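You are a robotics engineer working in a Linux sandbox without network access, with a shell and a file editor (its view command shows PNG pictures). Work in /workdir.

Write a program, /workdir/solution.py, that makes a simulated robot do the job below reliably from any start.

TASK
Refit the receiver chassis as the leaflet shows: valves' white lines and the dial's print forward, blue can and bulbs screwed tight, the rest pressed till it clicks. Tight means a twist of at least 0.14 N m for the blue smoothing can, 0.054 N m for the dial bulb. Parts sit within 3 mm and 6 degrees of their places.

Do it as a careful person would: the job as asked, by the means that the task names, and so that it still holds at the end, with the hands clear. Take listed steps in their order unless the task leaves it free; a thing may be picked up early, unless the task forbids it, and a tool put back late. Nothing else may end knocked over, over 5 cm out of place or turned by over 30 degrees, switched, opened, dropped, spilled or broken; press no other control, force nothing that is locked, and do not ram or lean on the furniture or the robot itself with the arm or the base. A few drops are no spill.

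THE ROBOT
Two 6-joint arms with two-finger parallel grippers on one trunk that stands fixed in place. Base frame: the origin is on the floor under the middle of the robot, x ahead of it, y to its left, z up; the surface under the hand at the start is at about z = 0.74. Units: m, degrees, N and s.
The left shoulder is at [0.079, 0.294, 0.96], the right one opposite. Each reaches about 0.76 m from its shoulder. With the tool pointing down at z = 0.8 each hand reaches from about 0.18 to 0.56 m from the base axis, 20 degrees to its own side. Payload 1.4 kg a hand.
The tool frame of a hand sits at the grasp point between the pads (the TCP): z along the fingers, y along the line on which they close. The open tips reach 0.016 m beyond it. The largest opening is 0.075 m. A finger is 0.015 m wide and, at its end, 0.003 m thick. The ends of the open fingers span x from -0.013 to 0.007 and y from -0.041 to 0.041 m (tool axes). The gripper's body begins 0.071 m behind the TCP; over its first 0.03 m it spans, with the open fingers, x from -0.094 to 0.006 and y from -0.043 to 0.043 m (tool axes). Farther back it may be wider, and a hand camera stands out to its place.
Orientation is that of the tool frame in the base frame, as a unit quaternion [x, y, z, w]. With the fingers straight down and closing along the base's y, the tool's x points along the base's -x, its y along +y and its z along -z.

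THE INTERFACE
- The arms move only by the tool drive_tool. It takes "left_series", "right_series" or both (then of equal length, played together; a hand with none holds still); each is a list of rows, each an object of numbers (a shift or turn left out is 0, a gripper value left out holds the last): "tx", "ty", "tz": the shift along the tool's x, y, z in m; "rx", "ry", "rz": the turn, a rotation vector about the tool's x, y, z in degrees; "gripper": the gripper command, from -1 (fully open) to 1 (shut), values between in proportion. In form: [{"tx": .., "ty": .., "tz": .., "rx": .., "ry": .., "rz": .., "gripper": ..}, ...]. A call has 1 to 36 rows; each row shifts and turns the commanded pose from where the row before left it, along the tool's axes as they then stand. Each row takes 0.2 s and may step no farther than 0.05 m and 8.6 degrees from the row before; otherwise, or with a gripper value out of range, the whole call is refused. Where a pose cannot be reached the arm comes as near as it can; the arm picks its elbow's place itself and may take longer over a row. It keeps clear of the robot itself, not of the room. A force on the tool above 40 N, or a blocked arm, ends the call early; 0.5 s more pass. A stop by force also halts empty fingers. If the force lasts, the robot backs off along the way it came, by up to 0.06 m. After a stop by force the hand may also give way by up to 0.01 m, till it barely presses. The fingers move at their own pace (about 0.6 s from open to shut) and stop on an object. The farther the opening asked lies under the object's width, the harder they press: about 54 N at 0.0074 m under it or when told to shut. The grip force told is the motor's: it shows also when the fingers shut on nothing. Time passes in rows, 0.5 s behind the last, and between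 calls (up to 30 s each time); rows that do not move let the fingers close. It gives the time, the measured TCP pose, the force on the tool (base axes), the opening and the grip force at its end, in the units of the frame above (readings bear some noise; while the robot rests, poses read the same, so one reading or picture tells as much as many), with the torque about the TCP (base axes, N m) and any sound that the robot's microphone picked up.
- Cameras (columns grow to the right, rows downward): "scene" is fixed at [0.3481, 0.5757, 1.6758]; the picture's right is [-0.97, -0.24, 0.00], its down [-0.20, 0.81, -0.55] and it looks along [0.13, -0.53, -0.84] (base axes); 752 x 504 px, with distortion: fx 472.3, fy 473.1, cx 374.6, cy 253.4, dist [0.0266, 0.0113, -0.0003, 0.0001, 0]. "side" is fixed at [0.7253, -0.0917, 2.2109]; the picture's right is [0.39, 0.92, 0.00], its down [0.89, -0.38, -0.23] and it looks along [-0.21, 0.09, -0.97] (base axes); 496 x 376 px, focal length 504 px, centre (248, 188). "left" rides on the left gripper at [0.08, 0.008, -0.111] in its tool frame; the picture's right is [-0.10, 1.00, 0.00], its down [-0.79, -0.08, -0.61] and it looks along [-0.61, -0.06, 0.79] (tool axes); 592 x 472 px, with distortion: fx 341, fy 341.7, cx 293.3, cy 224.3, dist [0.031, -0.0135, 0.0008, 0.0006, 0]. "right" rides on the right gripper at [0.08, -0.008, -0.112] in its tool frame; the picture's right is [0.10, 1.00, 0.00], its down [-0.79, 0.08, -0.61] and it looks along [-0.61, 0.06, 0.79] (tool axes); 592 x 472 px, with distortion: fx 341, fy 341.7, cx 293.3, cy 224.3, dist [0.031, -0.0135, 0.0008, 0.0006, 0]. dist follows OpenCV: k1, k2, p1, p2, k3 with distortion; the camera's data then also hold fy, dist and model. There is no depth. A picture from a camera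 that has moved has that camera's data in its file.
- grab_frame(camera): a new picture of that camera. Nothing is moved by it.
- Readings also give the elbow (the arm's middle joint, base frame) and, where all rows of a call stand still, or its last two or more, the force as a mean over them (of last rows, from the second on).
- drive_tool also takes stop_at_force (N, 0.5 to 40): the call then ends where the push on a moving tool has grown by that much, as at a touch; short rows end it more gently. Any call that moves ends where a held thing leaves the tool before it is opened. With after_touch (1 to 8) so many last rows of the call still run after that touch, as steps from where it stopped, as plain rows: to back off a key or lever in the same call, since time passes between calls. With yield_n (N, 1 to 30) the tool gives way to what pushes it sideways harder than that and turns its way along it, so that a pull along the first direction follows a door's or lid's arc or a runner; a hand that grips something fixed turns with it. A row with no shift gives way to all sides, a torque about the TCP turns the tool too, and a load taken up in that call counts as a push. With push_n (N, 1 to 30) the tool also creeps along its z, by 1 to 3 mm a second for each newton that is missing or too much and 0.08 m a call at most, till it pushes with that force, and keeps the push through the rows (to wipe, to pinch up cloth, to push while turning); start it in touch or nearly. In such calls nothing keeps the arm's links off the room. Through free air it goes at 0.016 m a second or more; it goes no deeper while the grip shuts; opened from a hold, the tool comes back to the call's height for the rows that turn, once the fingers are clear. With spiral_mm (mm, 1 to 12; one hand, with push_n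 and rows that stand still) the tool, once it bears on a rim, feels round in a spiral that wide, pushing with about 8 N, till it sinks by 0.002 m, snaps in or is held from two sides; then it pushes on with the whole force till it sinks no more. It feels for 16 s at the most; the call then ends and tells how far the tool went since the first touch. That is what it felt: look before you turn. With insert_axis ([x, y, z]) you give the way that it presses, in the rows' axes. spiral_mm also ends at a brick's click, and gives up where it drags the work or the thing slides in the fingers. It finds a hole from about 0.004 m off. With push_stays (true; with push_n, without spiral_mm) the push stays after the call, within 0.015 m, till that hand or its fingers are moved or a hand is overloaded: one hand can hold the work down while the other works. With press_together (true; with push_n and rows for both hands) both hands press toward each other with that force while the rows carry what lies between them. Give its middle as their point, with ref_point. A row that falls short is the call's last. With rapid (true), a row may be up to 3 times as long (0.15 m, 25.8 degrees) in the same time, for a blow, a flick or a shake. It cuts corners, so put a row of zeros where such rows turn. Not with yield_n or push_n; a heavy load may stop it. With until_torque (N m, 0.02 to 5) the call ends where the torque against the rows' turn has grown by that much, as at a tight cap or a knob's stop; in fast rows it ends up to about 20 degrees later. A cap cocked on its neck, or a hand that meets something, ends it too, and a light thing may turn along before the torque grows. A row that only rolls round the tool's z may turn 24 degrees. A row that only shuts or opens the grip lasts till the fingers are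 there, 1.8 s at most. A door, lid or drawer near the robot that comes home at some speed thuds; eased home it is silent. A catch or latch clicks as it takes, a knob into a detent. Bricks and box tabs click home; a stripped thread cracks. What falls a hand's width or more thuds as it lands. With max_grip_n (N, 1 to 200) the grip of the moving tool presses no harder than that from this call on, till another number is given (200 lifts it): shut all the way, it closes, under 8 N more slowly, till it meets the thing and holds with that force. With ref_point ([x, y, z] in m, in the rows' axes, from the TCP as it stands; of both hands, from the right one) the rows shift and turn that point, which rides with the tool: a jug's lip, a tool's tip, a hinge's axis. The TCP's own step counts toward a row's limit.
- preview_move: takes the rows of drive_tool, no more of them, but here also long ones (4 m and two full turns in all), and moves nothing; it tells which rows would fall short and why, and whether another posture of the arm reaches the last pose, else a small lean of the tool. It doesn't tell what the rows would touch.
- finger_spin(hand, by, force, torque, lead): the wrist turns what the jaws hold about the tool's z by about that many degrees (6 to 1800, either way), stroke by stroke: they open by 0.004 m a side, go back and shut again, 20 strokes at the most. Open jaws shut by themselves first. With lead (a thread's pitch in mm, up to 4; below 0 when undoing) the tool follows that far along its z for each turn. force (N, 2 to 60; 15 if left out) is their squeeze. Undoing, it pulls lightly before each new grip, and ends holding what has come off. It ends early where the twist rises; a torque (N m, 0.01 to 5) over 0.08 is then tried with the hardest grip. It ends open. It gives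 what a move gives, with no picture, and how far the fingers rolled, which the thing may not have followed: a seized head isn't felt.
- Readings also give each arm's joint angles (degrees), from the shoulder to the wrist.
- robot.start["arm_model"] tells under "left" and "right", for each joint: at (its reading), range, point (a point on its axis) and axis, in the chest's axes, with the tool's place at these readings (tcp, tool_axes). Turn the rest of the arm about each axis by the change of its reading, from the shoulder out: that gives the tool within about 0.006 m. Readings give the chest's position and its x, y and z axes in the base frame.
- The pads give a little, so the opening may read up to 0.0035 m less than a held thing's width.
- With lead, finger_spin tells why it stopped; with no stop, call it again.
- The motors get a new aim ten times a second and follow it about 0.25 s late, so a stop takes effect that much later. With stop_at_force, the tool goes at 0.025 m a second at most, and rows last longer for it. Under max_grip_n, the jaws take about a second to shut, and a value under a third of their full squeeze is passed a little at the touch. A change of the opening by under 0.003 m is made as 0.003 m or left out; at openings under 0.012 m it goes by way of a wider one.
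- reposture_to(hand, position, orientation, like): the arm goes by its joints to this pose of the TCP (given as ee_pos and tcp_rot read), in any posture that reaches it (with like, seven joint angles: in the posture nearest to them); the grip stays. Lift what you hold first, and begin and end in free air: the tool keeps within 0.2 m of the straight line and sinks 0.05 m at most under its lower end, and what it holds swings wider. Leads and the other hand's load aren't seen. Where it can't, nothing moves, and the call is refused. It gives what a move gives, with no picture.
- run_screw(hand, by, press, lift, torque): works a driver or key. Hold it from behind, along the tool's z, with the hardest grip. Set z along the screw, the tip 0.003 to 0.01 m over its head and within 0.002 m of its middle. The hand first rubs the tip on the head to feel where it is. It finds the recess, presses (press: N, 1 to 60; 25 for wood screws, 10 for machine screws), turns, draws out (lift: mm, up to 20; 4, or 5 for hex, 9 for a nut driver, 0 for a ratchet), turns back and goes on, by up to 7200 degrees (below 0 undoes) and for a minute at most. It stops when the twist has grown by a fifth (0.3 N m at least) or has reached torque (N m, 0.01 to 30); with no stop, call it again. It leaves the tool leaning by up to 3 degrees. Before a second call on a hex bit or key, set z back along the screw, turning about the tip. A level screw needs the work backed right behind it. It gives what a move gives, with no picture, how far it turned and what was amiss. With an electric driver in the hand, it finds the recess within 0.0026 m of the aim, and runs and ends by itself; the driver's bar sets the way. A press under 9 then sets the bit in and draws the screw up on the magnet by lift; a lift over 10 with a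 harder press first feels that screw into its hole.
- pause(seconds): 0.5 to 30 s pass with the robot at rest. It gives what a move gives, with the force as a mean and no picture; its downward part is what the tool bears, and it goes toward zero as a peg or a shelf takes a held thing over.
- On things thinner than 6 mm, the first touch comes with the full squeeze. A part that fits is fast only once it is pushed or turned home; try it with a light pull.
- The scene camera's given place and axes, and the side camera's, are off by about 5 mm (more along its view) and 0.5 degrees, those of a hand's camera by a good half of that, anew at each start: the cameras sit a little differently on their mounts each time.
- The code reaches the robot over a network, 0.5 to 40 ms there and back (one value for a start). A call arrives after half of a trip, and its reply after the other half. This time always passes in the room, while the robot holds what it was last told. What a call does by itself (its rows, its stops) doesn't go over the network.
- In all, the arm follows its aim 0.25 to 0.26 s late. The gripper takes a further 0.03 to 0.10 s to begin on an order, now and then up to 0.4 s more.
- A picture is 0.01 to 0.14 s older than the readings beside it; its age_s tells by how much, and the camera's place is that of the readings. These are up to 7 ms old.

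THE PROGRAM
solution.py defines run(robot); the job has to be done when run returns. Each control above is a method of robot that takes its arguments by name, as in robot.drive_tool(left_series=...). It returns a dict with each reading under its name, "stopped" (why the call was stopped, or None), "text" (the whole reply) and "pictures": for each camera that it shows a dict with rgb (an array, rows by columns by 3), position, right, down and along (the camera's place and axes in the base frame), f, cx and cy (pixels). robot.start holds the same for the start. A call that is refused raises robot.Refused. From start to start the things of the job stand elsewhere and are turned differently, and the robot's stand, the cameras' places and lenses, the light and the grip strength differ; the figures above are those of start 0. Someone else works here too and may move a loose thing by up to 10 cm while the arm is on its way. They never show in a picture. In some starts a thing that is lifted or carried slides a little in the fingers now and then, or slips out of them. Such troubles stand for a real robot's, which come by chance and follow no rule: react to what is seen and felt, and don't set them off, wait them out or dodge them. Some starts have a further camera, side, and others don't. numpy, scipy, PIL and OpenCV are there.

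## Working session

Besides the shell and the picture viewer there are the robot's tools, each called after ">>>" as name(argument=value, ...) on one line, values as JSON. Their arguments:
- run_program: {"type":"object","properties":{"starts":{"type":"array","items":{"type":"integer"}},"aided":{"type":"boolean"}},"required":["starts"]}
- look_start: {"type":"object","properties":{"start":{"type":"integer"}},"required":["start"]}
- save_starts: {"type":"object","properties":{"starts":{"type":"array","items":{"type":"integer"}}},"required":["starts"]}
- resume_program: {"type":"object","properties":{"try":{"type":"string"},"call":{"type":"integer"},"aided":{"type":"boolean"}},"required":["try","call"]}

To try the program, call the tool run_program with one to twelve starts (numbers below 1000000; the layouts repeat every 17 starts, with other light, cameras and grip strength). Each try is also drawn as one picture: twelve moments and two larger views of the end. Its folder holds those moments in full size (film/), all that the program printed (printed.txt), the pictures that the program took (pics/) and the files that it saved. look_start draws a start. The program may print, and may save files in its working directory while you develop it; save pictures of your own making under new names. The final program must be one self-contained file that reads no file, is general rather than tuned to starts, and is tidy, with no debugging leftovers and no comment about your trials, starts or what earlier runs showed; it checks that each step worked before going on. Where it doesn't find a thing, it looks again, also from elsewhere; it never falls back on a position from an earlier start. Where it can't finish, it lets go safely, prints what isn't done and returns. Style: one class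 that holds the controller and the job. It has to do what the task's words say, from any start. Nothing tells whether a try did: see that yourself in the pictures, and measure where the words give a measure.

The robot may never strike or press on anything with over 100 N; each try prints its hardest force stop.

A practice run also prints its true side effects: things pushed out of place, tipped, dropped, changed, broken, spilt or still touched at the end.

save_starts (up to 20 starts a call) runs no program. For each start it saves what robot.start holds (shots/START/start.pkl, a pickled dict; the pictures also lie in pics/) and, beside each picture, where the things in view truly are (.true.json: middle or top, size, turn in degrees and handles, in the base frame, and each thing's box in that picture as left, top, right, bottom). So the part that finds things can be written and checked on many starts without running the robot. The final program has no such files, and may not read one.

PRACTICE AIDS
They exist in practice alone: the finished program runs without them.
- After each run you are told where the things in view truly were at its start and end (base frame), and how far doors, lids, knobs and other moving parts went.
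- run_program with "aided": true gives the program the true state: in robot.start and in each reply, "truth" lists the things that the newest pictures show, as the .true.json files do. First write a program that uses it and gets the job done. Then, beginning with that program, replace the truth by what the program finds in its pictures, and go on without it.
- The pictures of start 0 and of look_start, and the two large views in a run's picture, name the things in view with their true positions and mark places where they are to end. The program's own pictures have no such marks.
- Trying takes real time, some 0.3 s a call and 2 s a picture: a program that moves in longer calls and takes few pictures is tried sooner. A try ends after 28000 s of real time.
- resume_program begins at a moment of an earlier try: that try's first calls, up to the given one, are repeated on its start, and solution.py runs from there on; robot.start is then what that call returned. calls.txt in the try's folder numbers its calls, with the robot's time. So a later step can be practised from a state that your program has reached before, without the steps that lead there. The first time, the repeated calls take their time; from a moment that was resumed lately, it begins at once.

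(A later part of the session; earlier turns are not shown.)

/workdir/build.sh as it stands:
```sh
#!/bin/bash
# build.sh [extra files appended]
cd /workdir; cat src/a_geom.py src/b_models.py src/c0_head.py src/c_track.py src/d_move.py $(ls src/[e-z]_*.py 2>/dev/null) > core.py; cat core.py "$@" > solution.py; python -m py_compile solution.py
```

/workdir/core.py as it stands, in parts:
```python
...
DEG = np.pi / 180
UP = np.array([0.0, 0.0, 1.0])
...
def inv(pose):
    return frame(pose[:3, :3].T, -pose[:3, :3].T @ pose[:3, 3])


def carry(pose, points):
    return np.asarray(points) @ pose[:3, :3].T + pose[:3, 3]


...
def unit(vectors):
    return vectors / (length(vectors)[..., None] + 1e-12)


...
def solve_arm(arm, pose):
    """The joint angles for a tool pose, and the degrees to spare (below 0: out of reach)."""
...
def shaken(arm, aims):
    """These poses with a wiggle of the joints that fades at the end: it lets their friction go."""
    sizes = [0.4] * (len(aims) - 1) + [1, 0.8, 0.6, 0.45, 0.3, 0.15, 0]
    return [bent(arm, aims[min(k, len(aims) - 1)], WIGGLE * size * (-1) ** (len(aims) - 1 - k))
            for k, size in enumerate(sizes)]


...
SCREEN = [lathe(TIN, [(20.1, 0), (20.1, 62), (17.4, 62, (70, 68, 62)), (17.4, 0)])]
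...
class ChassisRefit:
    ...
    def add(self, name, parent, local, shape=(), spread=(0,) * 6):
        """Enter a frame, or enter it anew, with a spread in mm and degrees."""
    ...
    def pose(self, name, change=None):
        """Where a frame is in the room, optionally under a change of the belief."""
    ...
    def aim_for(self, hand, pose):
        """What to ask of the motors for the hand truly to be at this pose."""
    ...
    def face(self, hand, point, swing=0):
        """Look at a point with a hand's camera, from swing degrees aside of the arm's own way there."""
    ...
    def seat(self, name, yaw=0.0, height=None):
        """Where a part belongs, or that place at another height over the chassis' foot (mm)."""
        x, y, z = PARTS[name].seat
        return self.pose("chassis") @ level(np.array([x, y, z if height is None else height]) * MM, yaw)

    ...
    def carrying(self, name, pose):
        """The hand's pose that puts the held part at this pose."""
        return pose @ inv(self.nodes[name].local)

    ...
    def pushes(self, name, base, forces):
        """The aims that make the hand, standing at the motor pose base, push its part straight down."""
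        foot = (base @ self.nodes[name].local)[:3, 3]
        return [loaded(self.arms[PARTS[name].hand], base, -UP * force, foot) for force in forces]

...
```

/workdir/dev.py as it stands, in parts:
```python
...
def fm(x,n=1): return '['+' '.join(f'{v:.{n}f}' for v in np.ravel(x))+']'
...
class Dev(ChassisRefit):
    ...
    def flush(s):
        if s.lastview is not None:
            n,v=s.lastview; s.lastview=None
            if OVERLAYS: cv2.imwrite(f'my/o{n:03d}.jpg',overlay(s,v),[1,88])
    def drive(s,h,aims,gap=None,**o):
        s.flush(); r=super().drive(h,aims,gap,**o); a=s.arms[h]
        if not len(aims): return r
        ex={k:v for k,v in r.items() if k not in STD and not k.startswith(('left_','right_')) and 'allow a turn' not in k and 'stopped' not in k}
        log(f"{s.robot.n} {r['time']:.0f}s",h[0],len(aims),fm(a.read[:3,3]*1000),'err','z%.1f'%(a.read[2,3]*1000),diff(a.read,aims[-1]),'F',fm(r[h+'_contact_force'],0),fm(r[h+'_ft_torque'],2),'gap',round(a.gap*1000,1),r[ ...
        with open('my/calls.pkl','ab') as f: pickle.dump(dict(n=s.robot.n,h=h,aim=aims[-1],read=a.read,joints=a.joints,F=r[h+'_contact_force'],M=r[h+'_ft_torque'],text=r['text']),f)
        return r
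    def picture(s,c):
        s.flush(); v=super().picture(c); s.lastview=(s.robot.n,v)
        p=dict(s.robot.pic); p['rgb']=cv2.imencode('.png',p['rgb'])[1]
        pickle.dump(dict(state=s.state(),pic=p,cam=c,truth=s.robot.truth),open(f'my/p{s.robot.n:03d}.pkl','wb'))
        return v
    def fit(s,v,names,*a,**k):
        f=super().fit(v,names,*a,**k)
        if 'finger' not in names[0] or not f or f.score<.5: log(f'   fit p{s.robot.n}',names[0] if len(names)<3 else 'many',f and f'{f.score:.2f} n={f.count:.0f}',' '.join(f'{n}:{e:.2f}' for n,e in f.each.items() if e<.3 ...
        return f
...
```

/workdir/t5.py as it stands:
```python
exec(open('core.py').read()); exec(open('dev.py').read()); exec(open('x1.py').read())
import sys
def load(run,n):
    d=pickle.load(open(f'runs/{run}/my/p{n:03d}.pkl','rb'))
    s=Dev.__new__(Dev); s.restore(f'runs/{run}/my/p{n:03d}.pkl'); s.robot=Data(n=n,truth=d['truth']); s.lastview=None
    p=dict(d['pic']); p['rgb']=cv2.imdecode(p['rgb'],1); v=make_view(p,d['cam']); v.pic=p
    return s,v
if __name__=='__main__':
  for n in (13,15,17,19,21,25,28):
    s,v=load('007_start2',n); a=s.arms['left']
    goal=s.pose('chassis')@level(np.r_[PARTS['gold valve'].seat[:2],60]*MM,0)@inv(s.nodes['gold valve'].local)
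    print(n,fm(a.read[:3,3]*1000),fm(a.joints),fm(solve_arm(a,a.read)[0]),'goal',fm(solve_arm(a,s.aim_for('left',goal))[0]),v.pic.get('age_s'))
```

>>> resume_program(try="021_start1", call=147, aided=true)

```text
start 1: the program ran to its end; ended at 328 s after 7 calls; force stops 0; side effects: rc coil0 is still touched; picture: runs/023_start1/film.png
truly, at the start (base frame, m): receiver chassis middle [0.557, -0.007, 0.784], turned -89.0 degrees; black dial glass middle [0.464, -0.386, 0.774], turned 177.0 degrees; red valve middle [0.506, 0.225, 0.787], turned -75.0 degrees; gold valve middle [0.443, 0.236, 0.787], turned -135.0 degrees; grey valve middle [0.517, 0.29, 0.783], turned -90.0 degrees; glass valve middle [0.58, 0.279, 0.792], turned -115.0 degrees; black valve middle [0.569, 0.214, 0.789], turned -60.0 degrees; cream tuning drum middle [0.454, 0.301, 0.758], turned -100.0 degrees; copper coil can middle [0.619, -0.232, 0.779], turned -94.0 degrees; silver valve screen middle [0.448, 0.388, 0.771], turned -89.0 degrees; copper coil can middle [0.615, -0.298, 0.779], turned -94.0 degrees; silver valve screen middle [0.665, 0.339, 0.771], turned -96.0 degrees; blue smoothing can middle [0.551, -0.294, 0.781], turned -94.0 degrees; green voltage plug middle [0.555, -0.228, 0.758], turned -94.0 degrees; dial bulb middle [0.492, -0.224, 0.761], turned -94.0 degrees; dial bulb middle [0.487, -0.29, 0.761], turned -94.0 degrees
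truly, at the end (base frame, m): receiver chassis middle [0.557, -0.007, 0.784], turned -89.0 degrees; black dial glass middle [0.464, -0.386, 0.774], turned 177.0 degrees; red valve middle [0.623, 0.122, 0.823], turned -89.0 degrees; gold valve middle [0.626, -0.008, 0.824], turned -91.0 degrees; grey valve middle [0.517, 0.29, 0.783], turned -90.0 degrees; glass valve middle [0.58, 0.279, 0.792], turned -115.0 degrees; black valve middle [0.569, 0.214, 0.789], turned -60.0 degrees; cream tuning drum middle [0.454, 0.301, 0.758], turned -100.0 degrees; copper coil can middle [0.64, 0.065, 0.837], turned -90.0 degrees; silver valve screen middle [0.623, 0.122, 0.813], turned -119.0 degrees; copper coil can middle [0.614, -0.298, 0.779], turned -93.0 degrees; silver valve screen middle [0.625, -0.008, 0.814], turned -105.0 degrees; blue smoothing can middle [0.55, -0.294, 0.781], turned -93.0 degrees; green voltage plug middle [0.554, -0.228, 0.758], turned -93.0 degrees; chassis leaflet middle [0.794, 0.047, 0.873], turned -90.0 degrees; valve stand middle [0.511, 0.258, 0.748], turned -100.0 degrees
[639.8 58.2 862.6] [0.633, 0.061, 0.825] 0.026
[642.3 58.5 869.5] [0.633, 0.061, 0.825] 0.03
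  325.8 [0.6416, 0.0569, 0.8616] [36.1, 79.9, 0.0, 15.7, 34.1, 112.6, 13.6] [-2.0, -1.1, 1.8]
[640.0 55.8 856.9] [0.637, 0.063, 0.825] 0.027
  327.0 [0.6351, 0.0522, 0.8477] [36.1, 80.6, 0.0, 15.7, 36.2, 112.6, 13.6] [-2.2, -0.8, 1.2]
[635.2 52.2 847.0] [0.64, 0.065, 0.837] 0.024
  328.2 [0.6352, 0.0522, 0.8477] [36.1, 80.6, 0.0, 15.7, 36.2, 112.6, 13.6] [-1.6, -0.1, 1.4]
```

```bash
cd /workdir && grep -h "=== press second screen" runs/021_start*/log.txt; cat > x2.py <<'EOF'
def run(robot):
    global STIFFNESS
    s=Dev(robot,RUN,CALL); h='left'; n='second screen'; a=s.arms[h]; yaw=s.g.yaw
    base=s.aim_for(h,s.carrying(n,s.seat(n,yaw)))
    s.drive(h,shaken(a,[base])); s.face('right',carry(s.pose(n),UP*.03),10)
    out=unit((base[:3,3]-a.points[0])*[1,1,0]); side=np.cross(UP,out)
    def see(tag):
        v=s.picture('right'); keep=(s.nodes[n],s.cov.copy())
        s.add(n,'chassis',inv(s.pose('chassis'))@s.seat(n,0,43),SCREEN,(.4,.4,1,3,3,0)); f=s.fit(v,[n,'chassis','first screen']); z=s.pose(n,f.change)[:3,2]
        s.nodes[n],s.cov=keep; t=min([t for t in s.robot.truth if 'screen' in t['name']],key=lambda t:abs(t['centre'][1]))
        print(tag,'out %.1f side %.1f'%(z@out/DEG,z@side/DEG),t['tilt'],t['foot_top_z'],fm(a.joints-solve_arm(a,base)[0]),s.sounds,(s.reply['stopped'] or '')[:30])
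    see('0')
    for K in ((80,80,80,10,10,10),(70,70,70,10,10,10),(62,62,62,10,10,10)):
        STIFFNESS=np.array(K)*DEG; f0=0
        for f in (6,12,0):
            s.drive(h,s.pushes(n,base,np.r_[np.linspace(f0,f,4),f])); f0=f; see(f'{K[0]} {f}')
    s.flush()
RUN,CALL='021_start1',116
EOF
./build.sh dev.py x1.py x2.py
```

```text
=== press second screen (call 116)
=== press second screen (call 108)
=== press second screen (call 124)
```

>>> resume_program(try="021_start1", call=116, aided=true)

```text
start 1: the program ran to its end; ended at 275 s after 22 calls; force stops 0; side effects: rc screen1 is still touched; picture: runs/024_start1/film.png
truly, at the start (base frame, m): receiver chassis middle [0.557, -0.007, 0.784], turned -89.0 degrees; black dial glass middle [0.464, -0.386, 0.774], turned 177.0 degrees; red valve middle [0.506, 0.225, 0.787], turned -75.0 degrees; gold valve middle [0.443, 0.236, 0.787], turned -135.0 degrees; grey valve middle [0.517, 0.29, 0.783], turned -90.0 degrees; glass valve middle [0.58, 0.279, 0.792], turned -115.0 degrees; black valve middle [0.569, 0.214, 0.789], turned -60.0 degrees; cream tuning drum middle [0.454, 0.301, 0.758], turned -100.0 degrees; copper coil can middle [0.619, -0.232, 0.779], turned -94.0 degrees; silver valve screen middle [0.448, 0.388, 0.771], turned -89.0 degrees; copper coil can middle [0.615, -0.298, 0.779], turned -94.0 degrees; silver valve screen middle [0.665, 0.339, 0.771], turned -96.0 degrees; blue smoothing can middle [0.551, -0.294, 0.781], turned -94.0 degrees; green voltage plug middle [0.555, -0.228, 0.758], turned -94.0 degrees; dial bulb middle [0.492, -0.224, 0.761], turned -94.0 degrees; dial bulb middle [0.487, -0.29, 0.761], turned -94.0 degrees
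truly, at the end (base frame, m): receiver chassis middle [0.557, -0.007, 0.784], turned -89.0 degrees; black dial glass middle [0.464, -0.386, 0.774], turned 177.0 degrees; red valve middle [0.623, 0.122, 0.823], turned -89.0 degrees; gold valve middle [0.624, -0.008, 0.823], turned -91.0 degrees; grey valve middle [0.517, 0.29, 0.783], turned -90.0 degrees; glass valve middle [0.58, 0.279, 0.792], turned -115.0 degrees; black valve middle [0.569, 0.214, 0.789], turned -60.0 degrees; cream tuning drum middle [0.454, 0.301, 0.758], turned -100.0 degrees; copper coil can middle [0.619, -0.232, 0.779], turned -94.0 degrees; silver valve screen middle [0.623, 0.122, 0.813], turned -119.0 degrees; copper coil can middle [0.615, -0.298, 0.779], turned -94.0 degrees; silver valve screen middle [0.624, -0.008, 0.815], turned -109.0 degrees; blue smoothing can middle [0.551, -0.294, 0.781], turned -94.0 degrees; green voltage plug middle [0.555, -0.228, 0.758], turned -94.0 degrees; chassis leaflet middle [0.794, 0.047, 0.873], turned -90.0 degrees; coil stand middle [0.553, -0.261, 0.747], turned -94.0 degrees
0 out -1.7 side 0.4 4 [0.784, 0.849] [-0.0 -0.8 0.9 0.2 -0.1 -0.2]  
80 6 out -1.7 side 0.5 4 [0.782, 0.847] [-0.0 -0.5 1.2 0.1 -0.1 0.0]  
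80 12 out -1.9 side 0.4 4 [0.782, 0.847] [0.1 -0.1 0.9 0.8 -0.1 0.0]  
80 0 out -2.9 side 0.9 4 [0.783, 0.848] [0.1 -0.8 1.1 -0.0 0.2 -0.1]  
70 6 out -1.7 side 0.5 4 [0.782, 0.847] [0.1 -0.5 1.5 -0.4 0.1 -0.1]  
70 12 out -1.7 side 0.4 4 [0.782, 0.847] [0.1 -0.2 1.3 0.3 -0.1 -0.1]  
70 0 out -0.6 side 0.2 4 [0.783, 0.848] [0.2 -0.9 1.3 -0.2 0.1 -0.1]  
62 6 out -1.7 side 0.4 4 [0.782, 0.847] [0.1 -0.4 1.3 -0.2 -0.0 -0.2]  
62 12 out -1.7 side 0.3 4 [0.782, 0.847] [-0.0 -0.3 1.9 -0.4 -0.3 -0.2]  
62 0 out -2.4 side 0.8 4 [0.783, 0.848] [-0.0 -1.0 1.7 -0.8 -0.1 -0.1]
```

```bash
cd /workdir && python zo.py 3 2.0 110 1 021_start1:114 021_start1:116 021_start1:122; cp v/m1.png v/m2.png; python zo.py 3 4.0 55 0 024_start1:120:second_screen 024_start1:124:second_screen 024_start1:132:second_screen; python -c "
import cv2,numpy as np
a=cv2.imread('v/m2.png');b=cv2.imread('v/m1.png');cv2.imwrite('v/m1.png',np.vstack([a,b]))"
```

```text
(no output)
```

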